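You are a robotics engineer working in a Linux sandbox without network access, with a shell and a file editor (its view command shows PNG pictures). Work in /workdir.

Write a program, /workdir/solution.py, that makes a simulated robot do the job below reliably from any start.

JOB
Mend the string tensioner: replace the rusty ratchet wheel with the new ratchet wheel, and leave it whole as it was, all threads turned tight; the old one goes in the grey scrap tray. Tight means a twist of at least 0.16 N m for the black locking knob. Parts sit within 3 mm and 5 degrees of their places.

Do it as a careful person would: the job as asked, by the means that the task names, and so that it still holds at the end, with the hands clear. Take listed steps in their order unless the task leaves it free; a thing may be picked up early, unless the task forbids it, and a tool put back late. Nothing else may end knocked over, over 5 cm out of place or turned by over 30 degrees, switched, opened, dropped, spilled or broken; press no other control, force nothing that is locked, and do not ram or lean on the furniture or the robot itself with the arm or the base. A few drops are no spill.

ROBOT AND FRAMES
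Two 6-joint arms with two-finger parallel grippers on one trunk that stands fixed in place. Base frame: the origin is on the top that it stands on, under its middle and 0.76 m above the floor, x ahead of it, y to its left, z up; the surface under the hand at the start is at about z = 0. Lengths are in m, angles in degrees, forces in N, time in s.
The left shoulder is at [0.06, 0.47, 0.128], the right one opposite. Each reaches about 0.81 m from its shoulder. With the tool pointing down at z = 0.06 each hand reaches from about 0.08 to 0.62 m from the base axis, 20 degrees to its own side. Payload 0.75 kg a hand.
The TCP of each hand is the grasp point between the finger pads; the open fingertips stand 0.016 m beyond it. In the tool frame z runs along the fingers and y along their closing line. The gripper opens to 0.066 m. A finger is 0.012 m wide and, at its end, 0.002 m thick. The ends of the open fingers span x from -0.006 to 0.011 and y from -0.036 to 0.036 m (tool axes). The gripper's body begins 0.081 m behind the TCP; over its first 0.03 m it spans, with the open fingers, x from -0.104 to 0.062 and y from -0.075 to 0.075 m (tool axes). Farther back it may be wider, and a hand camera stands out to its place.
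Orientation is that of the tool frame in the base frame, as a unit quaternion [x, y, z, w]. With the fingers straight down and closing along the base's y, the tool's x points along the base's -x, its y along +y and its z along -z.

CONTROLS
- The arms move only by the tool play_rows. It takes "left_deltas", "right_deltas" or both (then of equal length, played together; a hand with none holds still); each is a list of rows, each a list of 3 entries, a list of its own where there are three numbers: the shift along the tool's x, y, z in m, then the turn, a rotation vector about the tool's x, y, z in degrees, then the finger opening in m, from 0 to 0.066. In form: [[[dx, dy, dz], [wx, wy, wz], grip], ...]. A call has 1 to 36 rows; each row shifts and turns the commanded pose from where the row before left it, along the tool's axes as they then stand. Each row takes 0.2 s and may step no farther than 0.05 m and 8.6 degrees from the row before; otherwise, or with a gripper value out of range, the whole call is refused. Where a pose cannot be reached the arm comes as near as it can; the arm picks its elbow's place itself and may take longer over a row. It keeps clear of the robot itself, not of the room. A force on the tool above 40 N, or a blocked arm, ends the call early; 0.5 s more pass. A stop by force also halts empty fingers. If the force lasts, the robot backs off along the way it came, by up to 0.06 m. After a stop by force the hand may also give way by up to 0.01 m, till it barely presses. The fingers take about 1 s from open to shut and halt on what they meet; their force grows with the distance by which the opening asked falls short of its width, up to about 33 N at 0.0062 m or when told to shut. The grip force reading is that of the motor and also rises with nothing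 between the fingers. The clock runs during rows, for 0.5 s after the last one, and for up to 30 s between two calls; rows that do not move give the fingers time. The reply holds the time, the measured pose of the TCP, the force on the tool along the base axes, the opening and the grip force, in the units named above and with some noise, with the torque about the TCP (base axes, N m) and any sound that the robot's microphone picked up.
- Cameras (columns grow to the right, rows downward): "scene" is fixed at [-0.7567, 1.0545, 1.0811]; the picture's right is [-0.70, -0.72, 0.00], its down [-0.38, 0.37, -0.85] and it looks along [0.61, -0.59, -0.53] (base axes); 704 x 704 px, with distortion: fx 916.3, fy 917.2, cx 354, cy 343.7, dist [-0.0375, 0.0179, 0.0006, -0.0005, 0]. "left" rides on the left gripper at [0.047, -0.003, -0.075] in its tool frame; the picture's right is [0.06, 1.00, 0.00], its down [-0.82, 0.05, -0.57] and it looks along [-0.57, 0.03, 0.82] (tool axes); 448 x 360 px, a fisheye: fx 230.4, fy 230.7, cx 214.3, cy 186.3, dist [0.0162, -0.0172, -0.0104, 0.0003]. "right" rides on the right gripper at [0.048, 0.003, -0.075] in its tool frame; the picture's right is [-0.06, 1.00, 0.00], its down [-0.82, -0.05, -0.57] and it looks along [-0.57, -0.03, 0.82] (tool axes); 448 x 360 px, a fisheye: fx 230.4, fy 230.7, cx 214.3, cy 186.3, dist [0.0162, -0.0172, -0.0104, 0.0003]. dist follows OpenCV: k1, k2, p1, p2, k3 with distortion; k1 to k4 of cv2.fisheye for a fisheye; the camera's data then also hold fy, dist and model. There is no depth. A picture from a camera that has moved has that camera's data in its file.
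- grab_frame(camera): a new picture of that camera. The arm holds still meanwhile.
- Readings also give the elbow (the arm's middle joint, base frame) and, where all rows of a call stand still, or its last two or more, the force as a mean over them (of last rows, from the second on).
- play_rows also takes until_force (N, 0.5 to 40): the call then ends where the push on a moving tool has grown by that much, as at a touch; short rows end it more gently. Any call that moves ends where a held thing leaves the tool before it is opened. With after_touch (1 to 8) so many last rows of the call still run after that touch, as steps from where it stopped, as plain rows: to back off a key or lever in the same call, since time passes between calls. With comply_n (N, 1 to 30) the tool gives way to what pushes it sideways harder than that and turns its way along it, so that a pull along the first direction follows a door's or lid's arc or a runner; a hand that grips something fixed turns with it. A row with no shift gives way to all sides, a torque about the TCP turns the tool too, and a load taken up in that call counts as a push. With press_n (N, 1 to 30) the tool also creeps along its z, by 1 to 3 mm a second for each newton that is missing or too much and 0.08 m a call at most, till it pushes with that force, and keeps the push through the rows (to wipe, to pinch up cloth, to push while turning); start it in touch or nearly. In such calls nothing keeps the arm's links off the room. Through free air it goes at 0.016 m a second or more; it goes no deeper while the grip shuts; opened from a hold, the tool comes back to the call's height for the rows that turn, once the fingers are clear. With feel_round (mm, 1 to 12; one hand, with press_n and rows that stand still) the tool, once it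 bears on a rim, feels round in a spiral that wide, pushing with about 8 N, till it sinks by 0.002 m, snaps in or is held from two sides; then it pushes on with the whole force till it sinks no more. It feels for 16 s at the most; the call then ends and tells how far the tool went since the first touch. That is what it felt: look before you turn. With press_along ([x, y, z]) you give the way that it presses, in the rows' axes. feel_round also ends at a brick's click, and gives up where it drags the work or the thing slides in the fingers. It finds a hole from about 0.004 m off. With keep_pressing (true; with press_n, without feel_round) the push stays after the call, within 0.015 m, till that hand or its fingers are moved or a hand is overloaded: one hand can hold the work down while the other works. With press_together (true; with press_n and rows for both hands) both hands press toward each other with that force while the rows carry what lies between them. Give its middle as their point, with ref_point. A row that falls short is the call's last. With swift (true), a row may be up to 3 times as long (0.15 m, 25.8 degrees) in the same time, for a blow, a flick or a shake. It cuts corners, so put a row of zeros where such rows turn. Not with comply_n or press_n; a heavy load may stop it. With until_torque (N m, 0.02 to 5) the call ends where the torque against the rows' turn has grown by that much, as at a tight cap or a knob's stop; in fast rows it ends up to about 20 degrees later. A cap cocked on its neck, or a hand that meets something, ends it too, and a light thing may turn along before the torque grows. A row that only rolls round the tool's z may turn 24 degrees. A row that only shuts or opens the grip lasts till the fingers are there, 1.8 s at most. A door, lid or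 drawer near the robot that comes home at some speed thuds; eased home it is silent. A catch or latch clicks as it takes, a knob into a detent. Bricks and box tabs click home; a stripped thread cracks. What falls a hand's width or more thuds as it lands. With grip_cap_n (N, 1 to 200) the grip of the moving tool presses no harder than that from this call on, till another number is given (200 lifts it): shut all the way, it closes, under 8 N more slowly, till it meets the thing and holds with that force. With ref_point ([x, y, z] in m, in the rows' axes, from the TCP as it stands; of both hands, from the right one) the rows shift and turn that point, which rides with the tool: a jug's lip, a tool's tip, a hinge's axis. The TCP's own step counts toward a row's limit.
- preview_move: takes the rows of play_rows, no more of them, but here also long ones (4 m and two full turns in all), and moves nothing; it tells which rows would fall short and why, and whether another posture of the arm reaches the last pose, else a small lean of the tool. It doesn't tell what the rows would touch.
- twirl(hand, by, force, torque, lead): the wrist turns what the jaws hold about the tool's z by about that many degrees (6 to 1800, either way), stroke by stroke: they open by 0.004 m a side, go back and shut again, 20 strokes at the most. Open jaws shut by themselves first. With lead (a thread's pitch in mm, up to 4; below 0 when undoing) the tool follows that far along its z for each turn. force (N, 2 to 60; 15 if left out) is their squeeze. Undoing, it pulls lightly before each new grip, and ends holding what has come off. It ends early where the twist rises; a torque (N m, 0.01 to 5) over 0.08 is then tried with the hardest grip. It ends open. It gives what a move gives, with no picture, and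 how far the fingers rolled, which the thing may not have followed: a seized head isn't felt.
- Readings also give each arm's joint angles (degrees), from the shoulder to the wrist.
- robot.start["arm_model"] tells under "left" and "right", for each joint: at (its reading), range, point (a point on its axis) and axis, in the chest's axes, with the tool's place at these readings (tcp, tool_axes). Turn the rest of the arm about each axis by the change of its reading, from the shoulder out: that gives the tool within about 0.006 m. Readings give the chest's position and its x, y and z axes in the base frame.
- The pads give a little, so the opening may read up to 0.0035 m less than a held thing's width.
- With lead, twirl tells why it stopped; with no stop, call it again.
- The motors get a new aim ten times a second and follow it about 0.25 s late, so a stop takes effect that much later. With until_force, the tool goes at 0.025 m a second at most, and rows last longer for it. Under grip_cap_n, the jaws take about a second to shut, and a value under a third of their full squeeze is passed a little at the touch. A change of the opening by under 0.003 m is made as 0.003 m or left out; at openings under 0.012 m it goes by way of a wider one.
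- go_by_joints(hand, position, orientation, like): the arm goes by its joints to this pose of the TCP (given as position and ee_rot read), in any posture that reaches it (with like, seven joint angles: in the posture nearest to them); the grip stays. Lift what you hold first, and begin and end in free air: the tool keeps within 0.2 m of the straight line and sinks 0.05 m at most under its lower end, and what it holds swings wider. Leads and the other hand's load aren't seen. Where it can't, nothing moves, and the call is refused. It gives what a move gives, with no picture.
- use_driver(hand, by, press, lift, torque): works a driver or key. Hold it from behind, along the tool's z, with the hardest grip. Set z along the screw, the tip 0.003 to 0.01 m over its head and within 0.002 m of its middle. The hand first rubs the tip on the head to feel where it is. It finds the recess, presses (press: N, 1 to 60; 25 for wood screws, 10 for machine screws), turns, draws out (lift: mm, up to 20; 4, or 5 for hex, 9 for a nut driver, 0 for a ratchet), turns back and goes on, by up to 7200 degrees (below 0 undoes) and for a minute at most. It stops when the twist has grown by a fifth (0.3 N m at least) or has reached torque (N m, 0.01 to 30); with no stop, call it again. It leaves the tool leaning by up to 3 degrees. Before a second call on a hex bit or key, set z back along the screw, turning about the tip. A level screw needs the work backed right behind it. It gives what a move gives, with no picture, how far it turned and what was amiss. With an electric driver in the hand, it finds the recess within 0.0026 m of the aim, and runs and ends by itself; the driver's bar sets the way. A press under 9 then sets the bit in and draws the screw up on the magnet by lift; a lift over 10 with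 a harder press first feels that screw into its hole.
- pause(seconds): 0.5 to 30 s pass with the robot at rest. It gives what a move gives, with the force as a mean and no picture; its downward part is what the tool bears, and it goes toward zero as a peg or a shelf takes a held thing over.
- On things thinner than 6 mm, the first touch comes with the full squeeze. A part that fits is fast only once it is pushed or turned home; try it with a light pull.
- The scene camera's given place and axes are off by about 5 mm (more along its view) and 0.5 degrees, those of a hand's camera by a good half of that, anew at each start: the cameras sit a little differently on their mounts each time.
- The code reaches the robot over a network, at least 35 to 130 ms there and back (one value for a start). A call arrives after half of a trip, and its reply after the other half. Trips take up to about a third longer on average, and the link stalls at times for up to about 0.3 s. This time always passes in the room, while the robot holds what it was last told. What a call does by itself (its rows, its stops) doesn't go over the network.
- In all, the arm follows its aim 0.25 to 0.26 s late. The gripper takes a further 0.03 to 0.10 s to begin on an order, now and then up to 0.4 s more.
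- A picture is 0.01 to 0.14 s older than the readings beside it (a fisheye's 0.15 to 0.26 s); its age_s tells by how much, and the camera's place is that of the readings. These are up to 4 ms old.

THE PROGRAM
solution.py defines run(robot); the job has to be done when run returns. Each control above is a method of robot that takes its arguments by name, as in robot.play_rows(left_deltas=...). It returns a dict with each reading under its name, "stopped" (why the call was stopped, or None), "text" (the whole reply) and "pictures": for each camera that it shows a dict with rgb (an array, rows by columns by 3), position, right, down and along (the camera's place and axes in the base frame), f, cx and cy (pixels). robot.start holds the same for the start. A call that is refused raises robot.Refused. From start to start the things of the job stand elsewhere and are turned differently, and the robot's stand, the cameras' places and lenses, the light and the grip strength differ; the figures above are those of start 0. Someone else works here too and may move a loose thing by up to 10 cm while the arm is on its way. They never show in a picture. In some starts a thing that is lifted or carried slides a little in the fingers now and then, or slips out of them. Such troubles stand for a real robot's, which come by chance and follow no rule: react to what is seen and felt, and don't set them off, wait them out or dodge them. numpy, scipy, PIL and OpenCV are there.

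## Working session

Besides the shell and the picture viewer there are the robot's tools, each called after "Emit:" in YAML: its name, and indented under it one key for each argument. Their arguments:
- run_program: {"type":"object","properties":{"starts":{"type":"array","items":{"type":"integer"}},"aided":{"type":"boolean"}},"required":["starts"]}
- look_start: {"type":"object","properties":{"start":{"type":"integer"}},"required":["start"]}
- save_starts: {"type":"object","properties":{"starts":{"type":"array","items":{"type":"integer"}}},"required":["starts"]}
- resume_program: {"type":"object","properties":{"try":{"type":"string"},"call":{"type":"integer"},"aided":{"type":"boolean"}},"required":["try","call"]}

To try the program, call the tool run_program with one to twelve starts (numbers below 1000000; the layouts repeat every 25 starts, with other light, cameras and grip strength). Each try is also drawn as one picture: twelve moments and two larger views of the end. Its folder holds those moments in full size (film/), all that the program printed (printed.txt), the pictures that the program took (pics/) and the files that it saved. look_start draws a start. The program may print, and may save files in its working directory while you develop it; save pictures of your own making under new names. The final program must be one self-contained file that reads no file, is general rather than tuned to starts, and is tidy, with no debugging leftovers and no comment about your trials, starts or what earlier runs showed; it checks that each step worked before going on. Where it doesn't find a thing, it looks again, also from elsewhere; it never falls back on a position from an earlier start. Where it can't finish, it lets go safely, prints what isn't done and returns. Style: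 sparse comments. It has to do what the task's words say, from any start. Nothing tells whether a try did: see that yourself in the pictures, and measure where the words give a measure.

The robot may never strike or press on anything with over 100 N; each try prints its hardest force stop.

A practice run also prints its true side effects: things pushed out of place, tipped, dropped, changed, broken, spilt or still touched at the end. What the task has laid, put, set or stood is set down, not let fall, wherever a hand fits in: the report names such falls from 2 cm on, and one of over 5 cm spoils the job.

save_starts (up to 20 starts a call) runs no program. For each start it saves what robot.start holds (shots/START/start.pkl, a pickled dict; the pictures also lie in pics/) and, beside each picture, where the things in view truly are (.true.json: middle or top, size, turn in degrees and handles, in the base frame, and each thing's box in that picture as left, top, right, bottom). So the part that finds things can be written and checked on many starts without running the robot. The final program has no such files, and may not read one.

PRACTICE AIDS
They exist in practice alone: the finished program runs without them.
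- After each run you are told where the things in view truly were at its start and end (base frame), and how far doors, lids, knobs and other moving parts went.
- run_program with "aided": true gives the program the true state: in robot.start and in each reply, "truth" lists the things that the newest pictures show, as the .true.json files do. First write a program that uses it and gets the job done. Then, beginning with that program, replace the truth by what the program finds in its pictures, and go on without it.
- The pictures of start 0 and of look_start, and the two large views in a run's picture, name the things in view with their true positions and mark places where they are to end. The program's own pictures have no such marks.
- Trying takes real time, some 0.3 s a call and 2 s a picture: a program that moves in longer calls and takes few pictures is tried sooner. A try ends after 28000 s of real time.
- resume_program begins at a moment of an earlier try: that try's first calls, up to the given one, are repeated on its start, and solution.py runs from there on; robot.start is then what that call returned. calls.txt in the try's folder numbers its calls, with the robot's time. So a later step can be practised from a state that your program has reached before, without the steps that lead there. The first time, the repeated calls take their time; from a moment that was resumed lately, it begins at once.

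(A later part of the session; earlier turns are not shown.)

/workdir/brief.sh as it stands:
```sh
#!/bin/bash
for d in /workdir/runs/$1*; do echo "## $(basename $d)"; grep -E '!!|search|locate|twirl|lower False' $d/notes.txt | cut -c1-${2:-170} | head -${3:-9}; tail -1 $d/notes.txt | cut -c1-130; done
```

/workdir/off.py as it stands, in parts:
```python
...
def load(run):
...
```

Emit:
run_program:
  starts: [1,6,7,10,12,13,14,16,18,19,20,21]
  aided: true

```text
start 1: the program ran to its end; ended at 762 s after 418 calls; force stops 0; side effects: none; picture: runs/022_start1/film.png
truly, at the start (base frame, m): tensioner base middle [0.191, -0.048, 0.061], turned -97.0 degrees; new ratchet wheel middle [0.123, 0.212, 0.015], turned 118.0 degrees; brass drum half middle [0.191, -0.048, 0.052], turned -97.0 degrees; blue drum half middle [0.191, -0.048, 0.066], turned -97.0 degrees; white nylon collar middle [0.191, -0.048, 0.081], turned -97.0 degrees; red hand wheel middle [0.191, -0.048, 0.098], turned -97.0 degrees; black locking knob middle [0.191, -0.048, 0.12], turned -97.0 degrees; rusty ratchet wheel middle [0.191, -0.048, 0.038], turned -97.0 degrees; winder scrap top [0.219, -0.351, 0.004], turned -58.0 degrees; string hook middle [0.303, 0.603, 0.006], turned 96.0 degrees; stringing awl middle [0.296, 0.667, 0.006], turned 70.0 degrees; grey scrap tray middle [0.219, -0.351, 0.016], turned -58.0 degrees; purple racket string middle [0.54, 0.457, 0.001]; tensioner leaflet middle [0.434, -0.052, 0.133], turned -94.0 degrees; spare part board middle [0.169, 0.207, 0.01], turned -67.0 degrees; torn-off packet strip middle [0.514, 0.664, 0.0], its own corners [[0.563, 0.64, 0.0], [0.569, 0.658, 0.0], [0.465, 0.688, 0.0], [0.46, 0.67, 0.0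]], 100% lying open
truly, at the end (base frame, m): tensioner base middle [0.19, -0.049, 0.061], turned -96.0 degrees; new ratchet wheel middle [0.19, -0.049, 0.038], turned 49.0 degrees; brass drum half middle [0.19, -0.05, 0.052], turned -99.0 degrees; blue drum half middle [0.19, -0.05, 0.066], turned -96.0 degrees; white nylon collar middle [0.189, -0.049, 0.081], turned -88.0 degrees; red hand wheel middle [0.19, -0.05, 0.098], turned -50.0 degrees; black locking knob middle [0.19, -0.049, 0.12], turned -126.0 degrees; rusty ratchet wheel middle [0.22, -0.349, 0.012], turned -153.0 degrees; winder scrap top [0.219, -0.351, 0.004], turned -58.0 degrees; grey scrap tray middle [0.219, -0.351, 0.016], turned -58.0 degrees; spare part board middle [0.169, 0.207, 0.01], turned -67.0 degrees; string hook middle [0.303, 0.603, 0.006], turned 96.0 degrees; stringing awl middle [0.296, 0.667, 0.006], turned 70.0 degrees; purple racket string middle [0.54, 0.457, 0.001]; tensioner leaflet middle [0.444, -0.05, 0.133], turned -93.0 degrees
Trying again: the brass drum half is not where it should be.
Trying again: the red hand wheel is not where it should be.
done

start 6: the program ran to its end; ended at 881 s after 477 calls; force stops 0; side effects: none; picture: runs/022_start6/film.png
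truly, at the start (base frame, m): tensioner base middle [0.164, -0.066, 0.061], turned -76.0 degrees; new ratchet wheel middle [0.227, 0.272, 0.015], turned -77.0 degrees; brass drum half middle [0.164, -0.066, 0.052], turned -76.0 degrees; blue drum half middle [0.164, -0.066, 0.066], turned -76.0 degrees; white nylon collar middle [0.164, -0.066, 0.081], turned -76.0 degrees; red hand wheel middle [0.164, -0.066, 0.098], turned -76.0 degrees; black locking knob middle [0.164, -0.066, 0.12], turned -76.0 degrees; rusty ratchet wheel middle [0.164, -0.066, 0.038], turned -76.0 degrees; winder scrap top [0.305, -0.309, 0.004], turned -91.0 degrees; string hook middle [0.403, 0.603, 0.006], turned 96.0 degrees; stringing awl middle [0.396, 0.667, 0.006], turned 70.0 degrees; grey scrap tray middle [0.305, -0.309, 0.016], turned -91.0 degrees; spare part board middle [0.273, 0.267, 0.01], turned -67.0 degrees; purple racket string middle [0.64, 0.457, 0.001]; tensioner leaflet middle [0.52, -0.155, 0.133], turned -89.0 degrees; torn-off packet strip middle [0.614, 0.664, 0.0], its own corners [[0.663, 0.64, 0.0], [0.669, 0.658, 0.0], [0.565, 0.688, 0.0], [0.56, 0.67, 0.0]], 100% lying open
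truly, at the end (base frame, m): tensioner base middle [0.164, -0.067, 0.061], turned -75.0 degrees; new ratchet wheel middle [0.164, -0.067, 0.038], turned -104.0 degrees; brass drum half middle [0.164, -0.066, 0.052], turned -75.0 degrees; blue drum half middle [0.164, -0.067, 0.066], turned -76.0 degrees; white nylon collar middle [0.164, -0.067, 0.081], turned -114.0 degrees; red hand wheel middle [0.164, -0.067, 0.098], turned -75.0 degrees; black locking knob middle [0.164, -0.067, 0.12], turned -64.0 degrees; rusty ratchet wheel middle [0.304, -0.307, 0.012], turned 178.0 degrees; winder scrap top [0.305, -0.309, 0.004], turned -91.0 degrees; grey scrap tray middle [0.305, -0.309, 0.016], turned -91.0 degrees; spare part board middle [0.273, 0.266, 0.01], turned -67.0 degrees; string hook middle [0.403, 0.603, 0.006], turned 96.0 degrees; stringing awl middle [0.396, 0.667, 0.006], turned 70.0 degrees; tensioner leaflet middle [0.52, -0.155, 0.133], turned -89.0 degrees
Trying again: the knob is not tight yet.
done

start 7: the program ran to its end; ended at 810 s after 461 calls; force stops 0; side effects: none; picture: runs/022_start7/film.png
truly, at the start (base frame, m): tensioner base middle [0.202, -0.097, 0.061], turned -101.0 degrees; new ratchet wheel middle [0.241, 0.255, 0.016], turned -43.0 degrees; brass drum half middle [0.202, -0.097, 0.052], turned -101.0 degrees; blue drum half middle [0.202, -0.097, 0.066], turned -101.0 degrees; white nylon collar middle [0.202, -0.097, 0.081], turned -101.0 degrees; red hand wheel middle [0.202, -0.097, 0.098], turned -101.0 degrees; black locking knob middle [0.202, -0.097, 0.12], turned -101.0 degrees; rusty ratchet wheel middle [0.202, -0.097, 0.038], turned -101.0 degrees; winder scrap top [0.299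, -0.337, 0.004], turned -63.0 degrees; string hook middle [0.403, 0.603, 0.006], turned 96.0 degrees; grey scrap tray middle [0.299, -0.337, 0.016], turned -63.0 degrees; stringing awl middle [0.396, 0.667, 0.006], turned 70.0 degrees; purple racket string middle [0.64, 0.457, 0.001]; spare part board middle [0.212, 0.246, 0.01], turned -124.0 degrees; torn-off packet strip middle [0.614, 0.664, 0.0], its own corners [[0.663, 0.64, 0.0], [0.669, 0.658, 0.0], [0.565, 0.688, 0.0], [0.56, 0.67, 0.0]], 100% lying open; clipper lever middle [0.508, 0.772, 0.013], turned to -0.0 degrees (shut 0.0, open 16.0)
truly, at the end (base frame, m): tensioner base middle [0.202, -0.097, 0.061], turned -101.0 degrees; new ratchet wheel middle [0.202, -0.097, 0.038], turned -159.0 degrees; brass drum half middle [0.202, -0.097, 0.052], turned -115.0 degrees; blue drum half middle [0.202, -0.097, 0.066], turned -101.0 degrees; white nylon collar middle [0.202, -0.097, 0.081], turned -78.0 degrees; red hand wheel middle [0.202, -0.097, 0.098], turned -51.0 degrees; black locking knob middle [0.202, -0.097, 0.12], turned -130.0 degrees; rusty ratchet wheel middle [0.299, -0.335, 0.012], turned -153.0 degrees; winder scrap top [0.299, -0.337, 0.004], turned -63.0 degrees; grey scrap tray middle [0.299, -0.337, 0.016], turned -63.0 degrees; spare part board middle [0.212, 0.246, 0.01], turned -124.0 degrees; string hook middle [0.403, 0.603, 0.006], turned 96.0 degrees; stringing awl middle [0.396, 0.667, 0.006], turned 70.0 degrees; tensioner leaflet middle [0.512, -0.095, 0.133], turned -92.0 degrees
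truly, parts that move: clipper lever turns from 0 (shut) to 16 (open) degrees: -0 at the start, -0 to -0 on the way, -0 at the end
Trying again: the brass drum half is not where it should be.
done

start 10: the program ran to its end; ended at 785 s after 427 calls; force stops 0; side effects: none; picture: runs/022_start10/film.png
truly, at the start (base frame, m): tensioner base middle [0.25, -0.098, 0.061], turned -96.0 degrees; new ratchet wheel middle [0.216, 0.254, 0.016], turned 103.0 degrees; brass drum half middle [0.25, -0.098, 0.052], turned -96.0 degrees; blue drum half middle [0.25, -0.098, 0.066], turned -96.0 degrees; white nylon collar middle [0.25, -0.098, 0.081], turned -96.0 degrees; red hand wheel middle [0.25, -0.098, 0.098], turned -96.0 degrees; black locking knob middle [0.25, -0.098, 0.12], turned -96.0 degrees; rusty ratchet wheel middle [0.25, -0.098, 0.038], turned -96.0 degrees; winder scrap top [0.3, -0.324, 0.004], turned -75.0 degrees; grey scrap tray middle [0.3, -0.324, 0.016], turned -75.0 degrees; string hook middle [0.403, 0.603, 0.006], turned 96.0 degrees; stringing awl middle [0.396, 0.667, 0.006], turned 70.0 degrees; spare part board middle [0.25, 0.234, 0.01], turned -75.0 degrees; tensioner leaflet middle [0.513, -0.075, 0.133], turned -93.0 degrees
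truly, at the end (base frame, m): tensioner base middle [0.25, -0.101, 0.061], turned -97.0 degrees; new ratchet wheel middle [0.25, -0.101, 0.038], turned 124.0 degrees; brass drum half middle [0.25, -0.1, 0.052], turned -97.0 degrees; blue drum half middle [0.25, -0.1, 0.066], turned -97.0 degrees; white nylon collar middle [0.25, -0.1, 0.081], turned -99.0 degrees; red hand wheel middle [0.25, -0.1, 0.098], turned -97.0 degrees; black locking knob middle [0.25, -0.101, 0.12], turned -93.0 degrees; rusty ratchet wheel middle [0.301, -0.322, 0.012], turned -166.0 degrees; winder scrap top [0.3, -0.324, 0.004], turned -75.0 degrees; grey scrap tray middle [0.3, -0.324, 0.016], turned -75.0 degrees; spare part board middle [0.25, 0.234, 0.01], turned -75.0 degrees; string hook middle [0.403, 0.603, 0.006], turned 96.0 degrees; stringing awl middle [0.396, 0.667, 0.006], turned 70.0 degrees; tensioner leaflet middle [0.513, -0.075, 0.133], turned -93.0 degrees
done

start 12: the program ran to its end; ended at 833 s after 510 calls; force stops 0; side effects: none; picture: runs/022_start12/film.png
truly, at the start (base frame, m): tensioner base middle [0.195, -0.133, 0.061], turned -123.0 degrees; new ratchet wheel middle [0.151, 0.239, 0.016], turned -132.0 degrees; brass drum half middle [0.195, -0.133, 0.052], turned -123.0 degrees; blue drum half middle [0.195, -0.133, 0.066], turned -123.0 degrees; white nylon collar middle [0.195, -0.133, 0.081], turned -123.0 degrees; red hand wheel middle [0.195, -0.133, 0.098], turned -123.0 degrees; black locking knob middle [0.195, -0.133, 0.12], turned -123.0 degrees; rusty ratchet wheel middle [0.195, -0.133, 0.038], turned -123.0 degrees; winder scrap top [0.24, -0.352, 0.004], turned -77.0 degrees; string hook middle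 [0.303, 0.553, 0.006], turned 96.0 degrees; stringing awl middle [0.296, 0.617, 0.006], turned 70.0 degrees; purple racket string middle [0.54, 0.407, 0.001]; grey scrap tray middle [0.24, -0.352, 0.016], turned -77.0 degrees; torn-off packet strip middle [0.514, 0.614, 0.0], its own corners [[0.563, 0.59, 0.0], [0.569, 0.608, 0.0], [0.465, 0.638, 0.0], [0.46, 0.62, 0.0]], 100% lying open; clipper lever middle [0.408, 0.722, 0.013], turned to -0.0 degrees (shut 0.0, open 16.0); nail clipper middle [0.409, 0.72, 0.005], turned 107.0 degrees
truly, at the end (base frame, m): tensioner base middle [0.194, -0.135, 0.061], turned -121.0 degrees; new ratchet wheel middle [0.195, -0.134, 0.038], turned -166.0 degrees; brass drum half middle [0.194, -0.134, 0.052], turned -120.0 degrees; blue drum half middle [0.194, -0.134, 0.066], turned -120.0 degrees; white nylon collar middle [0.194, -0.134, 0.081], turned -119.0 degrees; red hand wheel middle [0.194, -0.134, 0.098], turned -121.0 degrees; black locking knob middle [0.194, -0.135, 0.12], turned 38.0 degrees; rusty ratchet wheel middle [0.239, -0.351, 0.012], turned -166.0 degrees; winder scrap top [0.24, -0.352, 0.004], turned -77.0 degrees; grey scrap tray middle [0.24, -0.352, 0.016], turned -77.0 degrees; spare part board middle [0.148, 0.209, 0.01], turned -70.0 degrees; string hook middle [0.303, 0.553, 0.006], turned 96.0 degrees; stringing awl middle [0.296, 0.617, 0.006], turned 70.0 degrees; tensioner leaflet middle [0.439, -0.092, 0.133], turned -89.0 degrees; purple racket string middle [0.54, 0.407, 0.001]; torn-off packet strip middle [0.514, 0.614, 0.0], its own corners [[0.563, 0.59, 0.0], [0.569, 0.608, 0.0], [0.465, 0.638, 0.0], [0.46, 0.62, 0.0]], 100% lying open
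truly, parts that move: clipper lever turns from 0 (shut) to 16 (open) degrees: -0 at the start, -0 to -0 on the way, -0 at the end
done

start 13: the program ran to its end; ended at 803 s after 446 calls; force stops 0; side effects: none; picture: runs/022_start13/film.png
truly, at the start (base frame, m): tensioner base middle [0.195, -0.065, 0.061], turned -109.0 degrees; new ratchet wheel middle [0.275, 0.186, 0.015], turned 0.0 degrees; brass drum half middle [0.195, -0.065, 0.052], turned -109.0 degrees; blue drum half middle [0.195, -0.065, 0.066], turned -109.0 degrees; white nylon collar middle [0.195, -0.065, 0.081], turned -109.0 degrees; red hand wheel middle [0.195, -0.065, 0.098], turned -109.0 degrees; black locking knob middle [0.195, -0.065, 0.12], turned -109.0 degrees; rusty ratchet wheel middle [0.195, -0.065, 0.038], turned -109.0 degrees; winder scrap top [0.367, -0.31, 0.004], turned -68.0 degrees; stringing awl middle [0.446, 0.617, 0.006], turned 70.0 degrees; string hook middle [0.453, 0.553, 0.006], turned 96.0 degrees; grey scrap tray middle [0.367, -0.31, 0.016], turned -68.0 degrees; spare part board middle [0.308, 0.154, 0.01], turned -81.0 degrees
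truly, at the end (base frame, m): tensioner base middle [0.193, -0.065, 0.061], turned -109.0 degrees; new ratchet wheel middle [0.193, -0.065, 0.038], turned 26.0 degrees; brass drum half middle [0.193, -0.065, 0.052], turned -108.0 degrees; blue drum half middle [0.193, -0.065, 0.066], turned -7.0 degrees; white nylon collar middle [0.193, -0.064, 0.081], turned -108.0 degrees; red hand wheel middle [0.193, -0.065, 0.098], turned -115.0 degrees; black locking knob middle [0.193, -0.065, 0.12], turned -144.0 degrees; rusty ratchet wheel middle [0.367, -0.308, 0.012], turned -158.0 degrees; winder scrap top [0.367, -0.31, 0.004], turned -68.0 degrees; grey scrap tray middle [0.367, -0.31, 0.016], turned -68.0 degrees; spare part board middle [0.308, 0.154, 0.01], turned -81.0 degrees; stringing awl middle [0.446, 0.617, 0.006], turned 70.0 degrees; string hook middle [0.453, 0.553, 0.006], turned 96.0 degrees; tensioner leaflet middle [0.56, -0.118, 0.133], turned -88.0 degrees
Trying again: the knob is not tight yet.
done

start 14: the program ran to its end; ended at 685 s after 387 calls; force stops 0; side effects: none; picture: runs/022_start14/film.png
truly, at the start (base frame, m): tensioner base middle [0.233, 0.03, 0.061], turned -97.0 degrees; new ratchet wheel middle [0.292, 0.231, 0.015], turned 58.0 degrees; brass drum half middle [0.233, 0.03, 0.052], turned -97.0 degrees; blue drum half middle [0.233, 0.03, 0.066], turned -97.0 degrees; white nylon collar middle [0.233, 0.03, 0.081], turned -97.0 degrees; red hand wheel middle [0.233, 0.03, 0.098], turned -97.0 degrees; black locking knob middle [0.233, 0.03, 0.12], turned -97.0 degrees; rusty ratchet wheel middle [0.233, 0.03, 0.038], turned -97.0 degrees; winder scrap top [0.292, -0.267, 0.004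], turned -68.0 degrees; grey scrap tray middle [0.292, -0.267, 0.016], turned -68.0 degrees; tensioner leaflet middle [0.524, -0.069, 0.133], turned -90.0 degrees; spare part board middle [0.231, 0.243, 0.01], turned -55.0 degrees
truly, at the end (base frame, m): tensioner base middle [0.233, 0.031, 0.061], turned -96.0 degrees; new ratchet wheel middle [0.234, 0.031, 0.038], turned -21.0 degrees; brass drum half middle [0.234, 0.031, 0.052], turned -96.0 degrees; blue drum half middle [0.233, 0.03, 0.066], turned -67.0 degrees; white nylon collar middle [0.233, 0.031, 0.081], turned -96.0 degrees; red hand wheel middle [0.233, 0.031, 0.098], turned -96.0 degrees; black locking knob middle [0.233, 0.031, 0.12], turned -160.0 degrees; rusty ratchet wheel middle [0.292, -0.265, 0.012], turned -159.0 degrees; winder scrap top [0.292, -0.267, 0.004], turned -68.0 degrees; spare part board middle [0.231, 0.243, 0.01], turned -55.0 degrees; grey scrap tray middle [0.292, -0.267, 0.016], turned -68.0 degrees; string hook middle [0.403, 0.603, 0.006], turned 96.0 degrees; stringing awl middle [0.396, 0.667, 0.006], turned 70.0 degrees
Trying again: the blue drum half is not where it should be.
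done

start 16: the program ran to its end; ended at 797 s after 442 calls; force stops 0; side effects: none; picture: runs/022_start16/film.png
truly, at the start (base frame, m): tensioner base middle [0.166, -0.082, 0.061], turned -118.0 degrees; new ratchet wheel middle [0.238, 0.144, 0.016], turned -15.0 degrees; brass drum half middle [0.166, -0.082, 0.052], turned -118.0 degrees; blue drum half middle [0.166, -0.082, 0.066], turned -118.0 degrees; white nylon collar middle [0.166, -0.082, 0.081], turned -118.0 degrees; red hand wheel middle [0.166, -0.082, 0.098], turned -118.0 degrees; black locking knob middle [0.166, -0.082, 0.12], turned -118.0 degrees; rusty ratchet wheel middle [0.166, -0.082, 0.038], turned -118.0 degrees; winder scrap top [0.231, -0.394, 0.004], turned -117.0 degrees; grey scrap tray middle [0.231, -0.394, 0.016], turned -117.0 degrees; string hook middle [0.353, 0.553, 0.006], turned 96.0 degrees; stringing awl middle [0.346, 0.617, 0.006], turned 70.0 degrees; tensioner leaflet middle [0.455, -0.209, 0.133], turned -89.0 degrees; purple racket string middle [0.59, 0.407, 0.001]; torn-off packet strip middle [0.565, 0.614, 0.0], its own corners [[0.614, 0.589, 0.0], [0.619, 0.608, 0.0], [0.515, 0.638, 0.0], [0.51, 0.62, 0.0]], 100% lying open
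truly, at the end (base frame, m): tensioner base middle [0.165, -0.085, 0.061], turned -118.0 degrees; new ratchet wheel middle [0.165, -0.085, 0.038], turned -85.0 degrees; brass drum half middle [0.165, -0.086, 0.052], turned -108.0 degrees; blue drum half middle [0.165, -0.085, 0.066], turned 16.0 degrees; white nylon collar middle [0.165, -0.086, 0.081], turned -118.0 degrees; red hand wheel middle [0.165, -0.085, 0.098], turned -118.0 degrees; black locking knob middle [0.165, -0.085, 0.12], turned -165.0 degrees; rusty ratchet wheel middle [0.233, -0.392, 0.012], turned 157.0 degrees; winder scrap top [0.231, -0.394, 0.004], turned -117.0 degrees; grey scrap tray middle [0.231, -0.394, 0.016], turned -117.0 degrees; spare part board middle [0.205, 0.154, 0.01], turned -69.0 degrees; string hook middle [0.353, 0.553, 0.006], turned 96.0 degrees; tensioner leaflet middle [0.455, -0.209, 0.133], turned -89.0 degrees; stringing awl middle [0.346, 0.617, 0.006], turned 70.0 degrees; purple racket string middle [0.59, 0.407, 0.001]
Trying again: the blue drum half is not where it should be.
Trying again: the new ratchet wheel is not where it should be.
Trying again: the black locking knob is not where it should be.
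done

start 18: the program ran to its end; ended at 637 s after 354 calls; force stops 0; side effects: none; picture: runs/022_start18/film.png
truly, at the start (base frame, m): tensioner base middle [0.219, -0.142, 0.061], turned -87.0 degrees; new ratchet wheel middle [0.286, 0.18, 0.015], turned 177.0 degrees; brass drum half middle [0.219, -0.142, 0.052], turned -87.0 degrees; blue drum half middle [0.219, -0.142, 0.066], turned -87.0 degrees; white nylon collar middle [0.219, -0.142, 0.081], turned -87.0 degrees; red hand wheel middle [0.219, -0.142, 0.098], turned -87.0 degrees; black locking knob middle [0.219, -0.142, 0.12], turned -87.0 degrees; rusty ratchet wheel middle [0.219, -0.142, 0.038], turned -87.0 degrees; winder scrap top [0.348, -0.333, 0.004], turned -83.0 degrees; grey scrap tray middle [0.348, -0.333, 0.016], turned -83.0 degrees; stringing awl middle [0.396, 0.617, 0.006], turned 70.0 degrees; string hook middle [0.403, 0.553, 0.006], turned 96.0 degrees; tensioner leaflet middle [0.538, -0.195, 0.133], turned -88.0 degrees; spare part board middle [0.252, 0.226, 0.01], turned -104.0 degrees
truly, at the end (base frame, m): tensioner base middle [0.219, -0.144, 0.061], turned -87.0 degrees; new ratchet wheel middle [0.219, -0.144, 0.038], turned 144.0 degrees; brass drum half middle [0.337, -0.217, 0.007], turned 131.0 degrees; blue drum half middle [0.207, -0.375, 0.007], turned -170.0 degrees; white nylon collar middle [0.146, -0.322, 0.008], turned -69.0 degrees; red hand wheel middle [0.098, -0.274, 0.009], turned -109.0 degrees; black locking knob middle [0.083, -0.189, 0.013], turned -84.0 degrees; rusty ratchet wheel middle [0.348, -0.332, 0.012], turned -174.0 degrees; winder scrap top [0.348, -0.333, 0.004], turned -83.0 degrees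; grey scrap tray middle [0.348, -0.333, 0.016], turned -83.0 degrees; tensioner leaflet middle [0.538, -0.195, 0.133], turned -88.0 degrees; spare part board middle [0.252, 0.226, 0.01], turned -104.0 degrees
Trying again: the brass drum half is not where it should be.
Trying again: the brass drum half is not where it should be.
Trying again: the brass drum half is not where it should be.
Trying again: the brass drum half is not where it should be.
Trying again: the brass drum half is not where it should be.
Trying again: the brass drum half is not where it should be.
<run_path>.Trouble: dev limit ['run', 'test', 'run', 'persist', 'recover', 'limited']

start 19: the program ran to its end; ended at 769 s after 401 calls; force stops 0; side effects: none; picture: runs/022_start19/film.png
truly, at the start (base frame, m): tensioner base middle [0.237, 0.041, 0.061], turned -56.0 degrees; new ratchet wheel middle [0.275, 0.28, 0.016], turned 35.0 degrees; brass drum half middle [0.237, 0.041, 0.052], turned -56.0 degrees; blue drum half middle [0.237, 0.041, 0.066], turned -56.0 degrees; white nylon collar middle [0.237, 0.041, 0.081], turned -56.0 degrees; red hand wheel middle [0.237, 0.041, 0.098], turned -56.0 degrees; black locking knob middle [0.237, 0.041, 0.12], turned -56.0 degrees; rusty ratchet wheel middle [0.237, 0.041, 0.038], turned -56.0 degrees; winder scrap top [0.293, -0.277, 0.004], turned -62.0 degrees; grey scrap tray middle [0.293, -0.277, 0.016], turned -62.0 degrees; tensioner leaflet middle [0.513, -0.025, 0.133], turned -88.0 degrees; spare part board middle [0.256, 0.247, 0.01], turned -90.0 degrees
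truly, at the end (base frame, m): tensioner base middle [0.237, 0.041, 0.061], turned -56.0 degrees; new ratchet wheel middle [0.237, 0.041, 0.038], turned 72.0 degrees; brass drum half middle [0.237, 0.041, 0.052], turned -78.0 degrees; blue drum half middle [0.237, 0.042, 0.066], turned -51.0 degrees; white nylon collar middle [0.236, 0.041, 0.081], turned -55.0 degrees; red hand wheel middle [0.237, 0.041, 0.098], turned -56.0 degrees; black locking knob middle [0.237, 0.041, 0.12], turned -76.0 degrees; rusty ratchet wheel middle [0.292, -0.276, 0.012], turned -153.0 degrees; winder scrap top [0.293, -0.277, 0.004], turned -62.0 degrees; grey scrap tray middle [0.293, -0.277, 0.016], turned -62.0 degrees; spare part board middle [0.257, 0.247, 0.01], turned -90.0 degrees; string hook middle [0.403, 0.603, 0.006], turned 96.0 degrees; stringing awl middle [0.396, 0.667, 0.006], turned 70.0 degrees
Trying again: the blue drum half is not where it should be.
Trying again: the knob is not tight yet.
done

start 20: the program ran to its end; ended at 746 s after 396 calls; force stops 0; side effects: none; picture: runs/022_start20/film.png
truly, at the start (base frame, m): tensioner base middle [0.219, -0.024, 0.061], turned -42.0 degrees; new ratchet wheel middle [0.242, 0.274, 0.015], turned 38.0 degrees; brass drum half middle [0.219, -0.024, 0.052], turned -42.0 degrees; blue drum half middle [0.219, -0.024, 0.066], turned -42.0 degrees; white nylon collar middle [0.219, -0.024, 0.081], turned -42.0 degrees; red hand wheel middle [0.219, -0.024, 0.098], turned -42.0 degrees; black locking knob middle [0.219, -0.024, 0.12], turned -42.0 degrees; rusty ratchet wheel middle [0.219, -0.024, 0.038], turned -42.0 degrees; winder scrap top [0.32, -0.33, 0.004], turned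 -72.0 degrees; grey scrap tray middle [0.32, -0.33, 0.016], turned -72.0 degrees; string hook middle [0.403, 0.603, 0.006], turned 96.0 degrees; stringing awl middle [0.396, 0.667, 0.006], turned 70.0 degrees; purple racket string middle [0.64, 0.457, 0.001]; tensioner leaflet middle [0.542, -0.142, 0.133], turned -80.0 degrees; spare part board middle [0.264, 0.231, 0.01], turned -87.0 degrees; torn-off packet strip middle [0.615, 0.664, 0.0], its own corners [[0.664, 0.639, 0.0], [0.669, 0.658, 0.0], [0.565, 0.688, 0.0], [0.56, 0.67, 0.0]], 100% lying open
truly, at the end (base frame, m): tensioner base middle [0.219, -0.025, 0.061], turned -42.0 degrees; new ratchet wheel middle [0.219, -0.024, 0.038], turned 40.0 degrees; brass drum half middle [0.219, -0.024, 0.052], turned -42.0 degrees; blue drum half middle [0.219, -0.024, 0.066], turned -42.0 degrees; white nylon collar middle [0.219, -0.025, 0.081], turned -44.0 degrees; red hand wheel middle [0.219, -0.025, 0.098], turned -43.0 degrees; black locking knob middle [0.219, -0.025, 0.12], turned -10.0 degrees; rusty ratchet wheel middle [0.32, -0.328, 0.012], turned -163.0 degrees; winder scrap top [0.32, -0.33, 0.004], turned -72.0 degrees; grey scrap tray middle [0.32, -0.33, 0.016], turned -72.0 degrees; spare part board middle [0.264, 0.231, 0.01], turned -87.0 degrees; tensioner leaflet middle [0.542, -0.142, 0.133], turned -80.0 degrees
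Trying again: the knob is not tight yet.
done

start 21: the program ran to its end; ended at 782 s after 443 calls; force stops 0; side effects: none; picture: runs/022_start21/film.png
truly, at the start (base frame, m): tensioner base middle [0.197, -0.03, 0.061], turned -113.0 degrees; new ratchet wheel middle [0.208, 0.231, 0.015], turned -77.0 degrees; brass drum half middle [0.197, -0.03, 0.052], turned -113.0 degrees; blue drum half middle [0.197, -0.03, 0.066], turned -113.0 degrees; white nylon collar middle [0.197, -0.03, 0.081], turned -113.0 degrees; red hand wheel middle [0.197, -0.03, 0.098], turned -113.0 degrees; black locking knob middle [0.197, -0.03, 0.12], turned -113.0 degrees; rusty ratchet wheel middle [0.197, -0.03, 0.038], turned -113.0 degrees; winder scrap top [0.298, -0.289, 0.004], turned -68.0 degrees; grey scrap tray middle [0.298, -0.289, 0.016], turned -68.0 degrees; string hook middle [0.403, 0.603, 0.006], turned 96.0 degrees; stringing awl middle [0.396, 0.667, 0.006], turned 70.0 degrees; spare part board middle [0.23, 0.272, 0.01], turned -93.0 degrees
truly, at the end (base frame, m): tensioner base middle [0.195, -0.031, 0.061], turned -112.0 degrees; new ratchet wheel middle [0.195, -0.031, 0.038], turned -63.0 degrees; brass drum half middle [0.195, -0.031, 0.052], turned -112.0 degrees; blue drum half middle [0.194, -0.031, 0.066], turned -112.0 degrees; white nylon collar middle [0.194, -0.031, 0.081], turned -110.0 degrees; red hand wheel middle [0.195, -0.031, 0.098], turned -110.0 degrees; black locking knob middle [0.195, -0.031, 0.12], turned -139.0 degrees; rusty ratchet wheel middle [0.298, -0.287, 0.012], turned -156.0 degrees; winder scrap top [0.298, -0.289, 0.004], turned -68.0 degrees; spare part board middle [0.23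, 0.273, 0.01], turned -93.0 degrees; grey scrap tray middle [0.298, -0.289, 0.016], turned -68.0 degrees; string hook middle [0.403, 0.603, 0.006], turned 96.0 degrees; stringing awl middle [0.396, 0.667, 0.006], turned 70.0 degrees
Trying again: the new ratchet wheel is not where it should be.
done
```

```bash
cd /workdir && ./brief.sh 022 190 12
```

```text
## 022_start1
160   290 !! check_hold the brass drum half is not where it should be q 0.49
168   302 search brass drum half [183.4 -43.1 58.0] T[192.0 -49.0 52.0] t0
314   537 !! refit the red hand wheel is not where it should be q 0.08
330   568 search red hand wheel [202.1 -179.1 19.2] T[208.0 -185.0 9.0] t0
405   743 twirl the twist at the wrist rose to the torque asked for ingers rolled: 22.0 strokes: 2 stopped: the twist at the wrist rose to the torque asked for
415   758 persist ===== 13 rusty ratchet wheel T[220.0 -349.0 12.0] t0
## 022_start10
414   768 twirl the twist at the wrist rose to the torque asked for ingers rolled: 5.0 strokes: 3 stopped: the twist at the wrist rose to the torque asked for
424   782 persist ===== 13 rusty ratchet wheel T[301.0 -322.0 12.0] t0
## 022_start12
497   815 twirl the twist at the wrist rose to the torque asked for ingers rolled: 48.0 strokes: 2 stopped: the twist at the wrist rose to the torque asked for
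507   829 persist ===== 13 rusty ratchet wheel T[239.0 -351.0 12.0] t0
## 022_start13
417   744 twirl the grip shut on nothing ingers rolled: 7.0 strokes: 1 stopped: the grip shut on nothing
421   749 !! screw_on the knob is not tight yet q 0.64
432   778 twirl the twist at the wrist rose to the torque asked for ingers rolled: 11.0 strokes: 2 stopped: the twist at the wrist rose to the torque asked for
443   799 persist ===== 13 rusty ratchet wheel T[367.0 -308.0 12.0] t0
## 022_start14
154   274 !! check_hold the blue drum half is not where it should be q 0.56
170   305 search blue drum half [199.1 173.4 15.2] T[195.0 172.0 7.0] t0
372   662 twirl the twist at the wrist rose to the torque asked for ingers rolled: 7.0 strokes: 2 stopped: the twist at the wrist rose to the torque asked for
384   681 persist ===== 13 rusty ratchet wheel T[292.0 -265.0 12.0] t0
## 022_start16
142   260 !! check_hold the blue drum half is not where it should be q 0.65
158   292 search blue drum half [169.1 -169.9 35.5] T[172.0 -171.0 29.0] t0
218   392 !! refit the new ratchet wheel is not where it should be q 0.21
234   425 search new ratchet wheel [233.9 144.3 23.3] T[238.0 144.0 16.0] t0
359   621 !! refit the black locking knob is not where it should be q 0.21
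375   653 search black locking knob [160.1 -231.5 25.5] T[163.0 -232.0 13.0] t0
429   776 twirl the twist at the wrist rose to the torque asked for ingers rolled: 50.0 strokes: 2 stopped: the twist at the wrist rose to the torque asked for
439   794 persist ===== 13 rusty ratchet wheel T[233.0 -392.0 12.0] t0
## 022_start18
236   424 !! refit the brass drum half is not where it should be q 0.24
253   456 search brass drum half [338.1 -211.5 13.8] T[337.0 -217.0 7.0] t0
259   466 !! refit the brass drum half is not where it should be q 0.27
276   498 search brass drum half [338.2 -211.7 13.2] T[337.0 -217.0 7.0] t0
282   508 !! refit the brass drum half is not where it should be q 0.33
299   540 search brass drum half [337.3 -212.0 13.2] T[337.0 -217.0 7.0] t0
305   550 !! refit the brass drum half is not where it should be q 0.26
322   582 search brass drum half [338.1 -211.6 13.4] T[337.0 -217.0 7.0] t0
328   592 !! refit the brass drum half is not where it should be q 0.28
345   623 search brass drum half [337.9 -211.8 13.6] T[337.0 -217.0 7.0] t0
351   634 !! refit the brass drum half is not where it should be q 0.32
353   637 !! search dev limit q 0.32
353   637 !! search dev limit q 0.32
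## 022_start19
144   263 !! check_hold the blue drum half is not where it should be q 0.54
152   275 search blue drum half [245.3 33.7 72.7] T[237.0 41.0 66.0] t0
370   702 twirl the grip shut on nothing ingers rolled: 1.0 strokes: 1 stopped: the grip shut on nothing
374   706 !! screw_on the knob is not tight yet q 0.68
386   746 twirl the twist at the wrist rose to the torque asked for ingers rolled: 7.0 strokes: 2 stopped: the twist at the wrist rose to the torque asked for
398   765 persist ===== 13 rusty ratchet wheel T[292.0 -276.0 12.0] t0
## 022_start20
366   684 twirl None ingers rolled: 3.0 strokes: 3
370   688 !! screw_on the knob is not tight yet q 0.77
382   724 twirl the twist at the wrist rose to the torque asked for ingers rolled: 11.0 strokes: 2 stopped: the twist at the wrist rose to the torque asked for
393   742 persist ===== 13 rusty ratchet wheel T[320.0 -328.0 12.0] t0
## 022_start21
228   402 lower False off [-1.5 -1.8 50.2] F [ 1. -2.  2.]
231   406 !! refit the new ratchet wheel is not where it should be q 0.21
241   427 search new ratchet wheel [180.2 -26.4 45.8] T[195.0 -31.0 38.0] t0
429   758 twirl the twist at the wrist rose to the torque asked for ingers rolled: 7.0 strokes: 2 stopped: the twist at the wrist rose to the torque asked for
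440   778 persist ===== 13 rusty ratchet wheel T[298.0 -287.0 12.0] t0
## 022_start6
447   812 twirl None ingers rolled: 6.0 strokes: 2
451   816 !! screw_on the knob is not tight yet q 0.82
463   857 twirl the twist at the wrist rose to the torque asked for ingers rolled: 7.0 strokes: 2 stopped: the twist at the wrist rose to the torque asked for
474   877 persist ===== 13 rusty ratchet wheel T[304.0 -307.0 12.0] t0
## 022_start7
260   439 !! check_hold the brass drum half is not where it should be q 0.68
276   474 search brass drum half [296.6 -198.6 14.8] T[297.0 -209.0 7.0] t0
447   787 twirl the twist at the wrist rose to the torque asked for ingers rolled: 22.0 strokes: 2 stopped: the twist at the wrist rose to the torque asked for
458   806 persist ===== 13 rusty ratchet wheel T[299.0 -335.0 12.0] t0
```

```bash
cd /workdir && sed -n '/^22[0-9] /,/^24[0-9] /p' runs/022_start21/notes.txt | cut -c1-190 | head -20; echo; grep -E '^(23[0-9]|24[0-9]|25[0-9]) ' runs/022_start18/notes.txt | cut -c1-190; grep brass runs/022_start18/notes.txt | head -12 | cut -c1-170; cat calls.py sheet.py off.py
```

```text
221   393 send in row 2 (e force on the tool changed  [179.2 -30.7 120.8] F [-3.  3. -1.]
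224   397 send in row 2 (e force on the tool changed  [179.2 -30.9 105.4] F [ 1. -1.  2.]
227   401 send in row 3 (e force on the tool changed  [179.1 -31.0 95.8] F [-0. -2.  2.]
228   402 lower False off [-1.5 -1.8 50.2] F [ 1. -2.  2.]
231   406 !! refit the new ratchet wheel is not where it should be q 0.21
241   427 confirm new ratch [182.3 -26.3 45.0] True q 0.40 T[195.0 -31.0 38.0] t0

230   413 refit new ratch [217.6 -139.7 44.2] tilt [0.0 0.0] moved 2.0 q 0.34 T[219.0 -144.0 38.0] t0
230   413 persist ===== 7 new ratchet wheel T[219.0 -144.0 38.0] t0
233   420 refit brass dru [338.1 -212.2 13.0] tilt [0.0 0.0] moved 0.7 q 0.46 T[337.0 -217.0 7.0] t0
235   424 lower True off [1.0 2.0 2.3] F [2. 1. 4.]
236   424 !! refit the brass drum half is not where it should be q 0.24
253   456 confirm brass dru [338.2 -212.5 12.1] True q 0.54 T[337.0 -217.0 7.0] t0
253   456 search brass drum half [338.1 -211.5 13.8] T[337.0 -217.0 7.0] t0
253   456 recover ok
256   462 refit brass dru [338.2 -211.9 13.4] tilt [0.0 0.0] moved 0.6 q 0.63 T[337.0 -217.0 7.0] t0
258   466 lower True off [0.9 1.7 1.5] F [2. 1. 4.]
259   466 !! refit the brass drum half is not where it should be q 0.27
150   276 refit brass dru [217.5 -140.4 58.9] tilt [0.0 0.0] moved 2.2 q 0.45 T[219.0 -144.0 52.0] t0
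153   281 refit brass dru [217.8 -139.8 58.1] tilt [0.0 0.0] moved 1.8 q 0.49 T[219.0 -144.0 52.0] t0
160   295 in_hand brass dru [338.1 -208.9 53.6] held [1.5 2.3 2.3] tilt [0.1 -0.0] w 47.5 F [1. 2. 2.] q 0.26 T[336.0 -217.0 48.0] t0
165   303 refit brass dru [338.4 -211.7 13.4] tilt [0.0 0.0] moved 1.6 q 0.46 T[337.0 -217.0 7.0] t0
165   303 persist ===== 5 brass drum half T[337.0 -217.0 7.0] t0
233   420 refit brass dru [338.1 -212.2 13.0] tilt [0.0 0.0] moved 0.7 q 0.46 T[337.0 -217.0 7.0] t0
236   424 !! refit the brass drum half is not where it should be q 0.24
253   456 confirm brass dru [338.2 -212.5 12.1] True q 0.54 T[337.0 -217.0 7.0] t0
253   456 search brass drum half [338.1 -211.5 13.8] T[337.0 -217.0 7.0] t0
256   462 refit brass dru [338.2 -211.9 13.4] tilt [0.0 0.0] moved 0.6 q 0.63 T[337.0 -217.0 7.0] t0
259   466 !! refit the brass drum half is not where it should be q 0.27
276   498 confirm brass dru [337.9 -212.9 12.6] True q 0.55 T[337.0 -217.0 7.0] t0
import sys,glob,pickle,numpy as np
np.set_printoptions(precision=1,suppress=True,linewidth=200)
d=glob.glob('runs/'+sys.argv[1])[0];st,log=pickle.load(open(d+'/log.pkl','rb'))
h=sys.argv[4] if len(sys.argv)>4 else 'right'
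for n in range(int(sys.argv[2]),min(int(sys.argv[3]),len(log))+1):
    name,k,r=log[n-1]
    if name=='grab_frame': print(n,'pic');continue
    rows=k.get('right_deltas',k.get('left_deltas',[]))
    print(n,name[:5],len(rows),'dz %.1f'%(sum(x[0][2] for x in rows)*1000),{a:b for a,b in k.items() if 'deltas' not in a and a not in('position','orientation')} or '','t',r['time'],np.array(r[h+'_position'])*1000,np.array(r[h+'_wrist_force']),'w %.1f'%(r[h+'_gripper_width']*1000),(r['stopped'] or '')[:60])
import sys,glob,os
from PIL import Image, ImageDraw
def sheet(files,out='v/a.png',cols=3,crop=None,scale=1.0):
    ims=[]
    for f in files:
        im=Image.open(f).convert('RGB')
        if crop: im=im.crop(crop)
        im=im.resize((int(im.width*scale),int(im.height*scale)),Image.LANCZOS)
        ImageDraw.Draw(im).text((3,3),os.path.basename(f)[:-4],fill='yellow'); ims.append(im)
    w,h=ims[0].size
    W=Image.new('RGB',(w*min(cols,len(ims)),h*((len(ims)+cols-1)//cols)))
    for i,im in enumerate(ims): W.paste(im.resize((w,h)),((i%cols)*w,(i//cols)*h))
    W.save(out)
if __name__=='__main__':
    run=glob.glob('runs/'+sys.argv[1]+'*')[0]
    fs=sorted(f for f in glob.glob(run+'/pics/*.png') if 'scene' not in f and '000_' not in f)
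    sel=eval('fs'+sys.argv[2]) if sys.argv[2][0]=='[' else [glob.glob(run+'/pics/%03d_*.png'%int(n))[0] for n in sys.argv[2].split(',')]
    sheet(sel,cols=int(sys.argv[3]) if len(sys.argv)>3 else 3,scale=float(sys.argv[4]) if len(sys.argv)>4 else 1,crop=eval(sys.argv[5]) if len(sys.argv)>5 else None)
import pickle,glob,numpy as np,cv2,time
from core import *
np.set_printoptions(precision=2,suppress=True,linewidth=200)
class Fake:
    def __init__(s,st): s.start=st
def load(run):
    d=(glob.glob(f'/workdir/runs/{run}')+glob.glob(f'/workdir/runs/{run}*'))[0]
    st,log=pickle.load(open(d+'/log.pkl','rb'))
    arms={h:Arm(Fake(st),h) for h in ('left','right')}
    V=[];truth={}
    for n,(name,k,r) in enumerate(log):
        for x in r.get('truth',[]) or []: truth[x['name']]=x
        if 'time' in r:
            for a in arms.values(): a.read(r)
        if name=='grab_frame' and k['camera']!='scene':
            v=View(r['pictures'][k['camera']],arms[k['camera']]);v.n=n+1;v.truth=dict(truth);V.append(v)
    return arms,V,st,log
def save(ims,out='/workdir/v/a.png',cols=None):
    ims=[np.clip(i,0,255).astype(np.uint8) for i in ims]
    ims=[i if i.ndim==3 else np.dstack([i]*3) for i in ims]
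    cols=cols or len(ims);h=max(i.shape[0] for i in ims);w=max(i.shape[1] for i in ims)
    W=np.zeros((h*((len(ims)+cols-1)//cols),w*cols,3),np.uint8)
    for k,i in enumerate(ims): W[k//cols*h:k//cols*h+i.shape[0],k%cols*w:k%cols*w+i.shape[1]]=i
    cv2.imwrite(out,W[...,::-1])

def views_of(run):
    """All views of a job run with the run's own calibration (from state pickle or recomputed)."""
    arms,V,st,log=load(run)
    d=(glob.glob(f'/workdir/runs/{run}')+glob.glob(f'/workdir/runs/{run}*'))[0]
    f=sorted(glob.glob(d+'/state_*.pkl'))
    if f:
        S=pickle.load(open(f[0],'rb'))
        for h in arms: arms[h].errors=S['errors'][h]
    else:
        for h in arms: calibrate(arms[h],[v for v in V if v.arm is arms[h]][:9])
    for v in V: v.place(v.arm.errors)
    # offset from the true frame to each arm's frame, by the knob
    knob=make_parts()[-1];off={}
    for h in arms:
        vs=[v for v in V if v.arm is arms[h]][7:9];c=np.array(vs[-1].truth['black locking knob']['centre'])
        best=max((knob.fit(vs,at(c[:2]+[dx,dy],.133),LEVEL,[.003,.003,.001,0,0,0]) for dx in(-.01,0,.01) for dy in (-.01,0,.01)),key=lambda f:f[2])
        off[h]=at(best[0]-c,0)
    for v in V: v.off=off[v.arm.side]
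    return arms,V,st,log
```

```bash
cd /workdir && python3 - <<'E'
import pickle
for s in (13,19,20,6,1,12):
    st, log = pickle.load(open(f'runs/022_start{s}/log.pkl','rb'))
    for i,(n,k,r) in enumerate(log):
        if n=='twirl':
            h=k['hand']; p=log[i-1][2]
            print(s,i+1,'before: t %.0f w %.4f q6 %.0f z %.4f Tz %s stop %s'%(p['time'],p[h+'_gripper_width'],p[h+'_joint angles'][6],p[h+'_position'][2],p[h+'_ft_torque'][2],p['stopped']))
            print('    after: t %.0f w %.4f q6 %.0f z %.4f'%(r['time'],r[h+'_gripper_width'],r[h+'_joint angles'][6],r[h+'_position'][2]), r['text'].split('chest axes')[1][55:].strip().replace('\n',' ')[:300])
            for j in range(i-2,i+8):
                for x in log[j][2].get('truth',[]) or []:
                    if 'knob' in x['name']: print('      ',j+1,log[j][0],x['centre'],x.get('yaw', x.get('turn')))
E
```

```text
13 417 before: t 718 w 0.0314 q6 -130 z 0.1377 Tz -0.05 stop None
    after: t 744 w 0.0000 q6 -114 z 0.1442 ingers rolled: 7.0 strokes: 1 stopped: the grip shut on nothing
       415 play_rows [0.193, -0.065, 0.12] -138.0
       416 go_by_joints [0.193, -0.065, 0.12] -138.0
       417 twirl [0.193, -0.065, 0.12] -145.0
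       418 go_by_joints [0.193, -0.065, 0.12] -145.0
       419 play_rows [0.193, -0.065, 0.12] -145.0
       420 play_rows [0.193, -0.065, 0.12] -145.0
       421 grab_frame [0.193, -0.065, 0.12] -145.0
       422 play_rows [0.193, -0.065, 0.12] -145.0
       423 play_rows [0.193, -0.065, 0.12] -145.0
       424 go_by_joints [0.193, -0.065, 0.12] -145.0
13 432 before: t 760 w 0.0319 q6 -160 z 0.1340 Tz 0.09 stop None
    after: t 778 w 0.0657 q6 -148 z 0.1382 ingers rolled: 11.0 strokes: 2 stopped: the twist at the wrist rose to the torque asked for
       430 play_rows [0.193, -0.065, 0.12] -139.0
       431 go_by_joints [0.193, -0.065, 0.12] -139.0
       432 twirl [0.193, -0.065, 0.12] -144.0
       433 go_by_joints [0.193, -0.065, 0.12] -144.0
       434 play_rows [0.193, -0.065, 0.12] -144.0
       435 play_rows [0.193, -0.065, 0.12] -144.0
       436 grab_frame [0.193, -0.065, 0.12] -144.0
       437 play_rows [0.193, -0.065, 0.12] -144.0
       438 play_rows [0.193, -0.065, 0.12] -144.0
       439 go_by_joints [0.193, -0.065, 0.12] -144.0
19 370 before: t 649 w 0.0323 q6 -166 z 0.1329 Tz 0.0 stop None
    after: t 702 w 0.0000 q6 -175 z 0.1451 ingers rolled: 1.0 strokes: 1 stopped: the grip shut on nothing
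       368 play_rows [0.237, 0.041, 0.12] -64.0
       369 go_by_joints [0.237, 0.041, 0.12] -64.0
       370 twirl [0.237, 0.041, 0.12] -64.0
       371 go_by_joints [0.237, 0.041, 0.12] -64.0
       372 play_rows [0.237, 0.041, 0.12] -64.0
       373 play_rows [0.237, 0.041, 0.12] -64.0
       374 grab_frame [0.237, 0.041, 0.12] -64.0
       375 play_rows [0.237, 0.041, 0.12] -64.0
       376 play_rows [0.237, 0.041, 0.12] -64.0
       377 play_rows [0.237, 0.041, 0.12] -64.0
19 386 before: t 728 w 0.0319 q6 160 z 0.1298 Tz -0.04 stop None
    after: t 746 w 0.0657 q6 148 z 0.1332 ingers rolled: 7.0 strokes: 2 stopped: the twist at the wrist rose to the torque asked for
       384 play_rows [0.237, 0.041, 0.12] -68.0
       385 go_by_joints [0.237, 0.041, 0.12] -68.0
       386 twirl [0.237, 0.041, 0.12] -76.0
       387 go_by_joints [0.237, 0.041, 0.12] -76.0
       388 play_rows [0.237, 0.041, 0.12] -76.0
       389 play_rows [0.237, 0.041, 0.12] -76.0
       390 grab_frame [0.237, 0.041, 0.12] -76.0
       391 play_rows [0.237, 0.041, 0.12] -76.0
       392 go_by_joints [0.237, 0.041, 0.12] -76.0
       393 play_rows [0.237, 0.041, 0.12] -76.0
20 366 before: t 620 w 0.0324 q6 126 z 0.1370 Tz 0.17 stop None
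    after: t 684 w 0.0660 q6 175 z 0.1452 ingers rolled: 3.0 strokes: 3
       364 play_rows [0.219, -0.025, 0.12] 6.0
       365 go_by_joints [0.219, -0.025, 0.12] 7.0
       366 twirl [0.219, -0.025, 0.12] 7.0
       367 go_by_joints [0.219, -0.025, 0.12] 7.0
       368 play_rows [0.219, -0.025, 0.12] 7.0
       369 play_rows [0.219, -0.025, 0.12] 7.0
       370 grab_frame [0.219, -0.025, 0.12] 7.0
       371 play_rows [0.219, -0.025, 0.12] 7.0
       372 play_rows [0.219, -0.025, 0.12] 7.0
       373 play_rows [0.219, -0.025, 0.12] 7.0
20 382 before: t 710 w 0.0324 q6 -161 z 0.1362 Tz 0.0 stop None
    after: t 724 w 0.0504 q6 -114 z 0.1378 ingers rolled: 11.0 strokes: 2 stopped: the twist at the wrist rose to the torque asked for
       380 play_rows [0.219, -0.025, 0.12] 1.0
       381 go_by_joints [0.219, -0.025, 0.12] 1.0
       382 twirl [0.219, -0.025, 0.12] -10.0
       383 go_by_joints [0.219, -0.025, 0.12] -10.0
       384 play_rows [0.219, -0.025, 0.12] -10.0
       385 play_rows [0.219, -0.025, 0.12] -10.0
       386 grab_frame [0.219, -0.025, 0.12] -10.0
       387 play_rows [0.219, -0.025, 0.12] -10.0
       388 play_rows [0.219, -0.025, 0.12] -10.0
       389 go_by_joints [0.219, -0.025, 0.12] -10.0
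6 447 before: t 749 w 0.0323 q6 154 z 0.1335 Tz -0.05 stop None
    after: t 812 w 0.0659 q6 159 z 0.1303 ingers rolled: 6.0 strokes: 2
       445 play_rows [0.164, -0.067, 0.12] -62.0
       446 go_by_joints [0.164, -0.067, 0.12] -62.0
       447 twirl [0.164, -0.067, 0.12] -66.0
       448 go_by_joints [0.164, -0.067, 0.12] -66.0
       449 play_rows [0.164, -0.067, 0.12] -66.0
       450 play_rows [0.164, -0.067, 0.12] -66.0
       451 grab_frame [0.164, -0.067, 0.12] -66.0
       452 play_rows [0.164, -0.067, 0.12] -66.0
       453 play_rows [0.164, -0.067, 0.12] -66.0
       454 play_rows [0.164, -0.067, 0.12] -66.0
6 463 before: t 839 w 0.0323 q6 -164 z 0.1336 Tz 0.06 stop None
    after: t 857 w 0.0660 q6 -142 z 0.1365 ingers rolled: 7.0 strokes: 2 stopped: the twist at the wrist rose to the torque asked for
       461 play_rows [0.164, -0.067, 0.12] -55.0
       462 go_by_joints [0.164, -0.067, 0.12] -54.0
       463 twirl [0.164, -0.067, 0.12] -64.0
       464 go_by_joints [0.164, -0.067, 0.12] -64.0
       465 play_rows [0.164, -0.067, 0.12] -64.0
       466 play_rows [0.164, -0.067, 0.12] -64.0
       467 grab_frame [0.164, -0.067, 0.12] -64.0
       468 play_rows [0.164, -0.067, 0.12] -64.0
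       469 play_rows [0.164, -0.067, 0.12] -64.0
       470 go_by_joints [0.164, -0.067, 0.12] -64.0
1 405 before: t 705 w 0.0307 q6 -148 z 0.1353 Tz 0.16 stop None
    after: t 743 w 0.0659 q6 -53 z 0.1348 ingers rolled: 22.0 strokes: 2 stopped: the twist at the wrist rose to the torque asked for
       403 play_rows [0.19, -0.05, 0.12] -107.0
       404 go_by_joints [0.19, -0.05, 0.12] -106.0
       405 twirl [0.19, -0.049, 0.12] -126.0
       406 go_by_joints [0.19, -0.049, 0.12] -126.0
       407 play_rows [0.19, -0.049, 0.12] -126.0
       408 play_rows [0.19, -0.049, 0.12] -126.0
       409 grab_frame [0.19, -0.049, 0.12] -126.0
       410 play_rows [0.19, -0.049, 0.12] -126.0
       411 go_by_joints [0.19, -0.049, 0.12] -126.0
       412 grab_frame [0.19, -0.049, 0.12] -126.0
12 497 before: t 773 w 0.0304 q6 -119 z 0.1353 Tz 0.08 stop None
    after: t 815 w 0.0661 q6 -13 z 0.1308 ingers rolled: 48.0 strokes: 2 stopped: the twist at the wrist rose to the torque asked for
       495 play_rows [0.194, -0.135, 0.12] 49.0
       496 go_by_joints [0.194, -0.135, 0.12] 49.0
       497 twirl [0.194, -0.135, 0.12] 38.0
       498 go_by_joints [0.194, -0.135, 0.12] 38.0
       499 play_rows [0.194, -0.135, 0.12] 38.0
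       500 play_rows [0.194, -0.135, 0.12] 38.0
       501 grab_frame [0.194, -0.135, 0.12] 38.0
       502 play_rows [0.194, -0.135, 0.12] 38.0
       503 go_by_joints [0.194, -0.135, 0.12] 38.0
       504 grab_frame [0.194, -0.135, 0.12] 38.0
```

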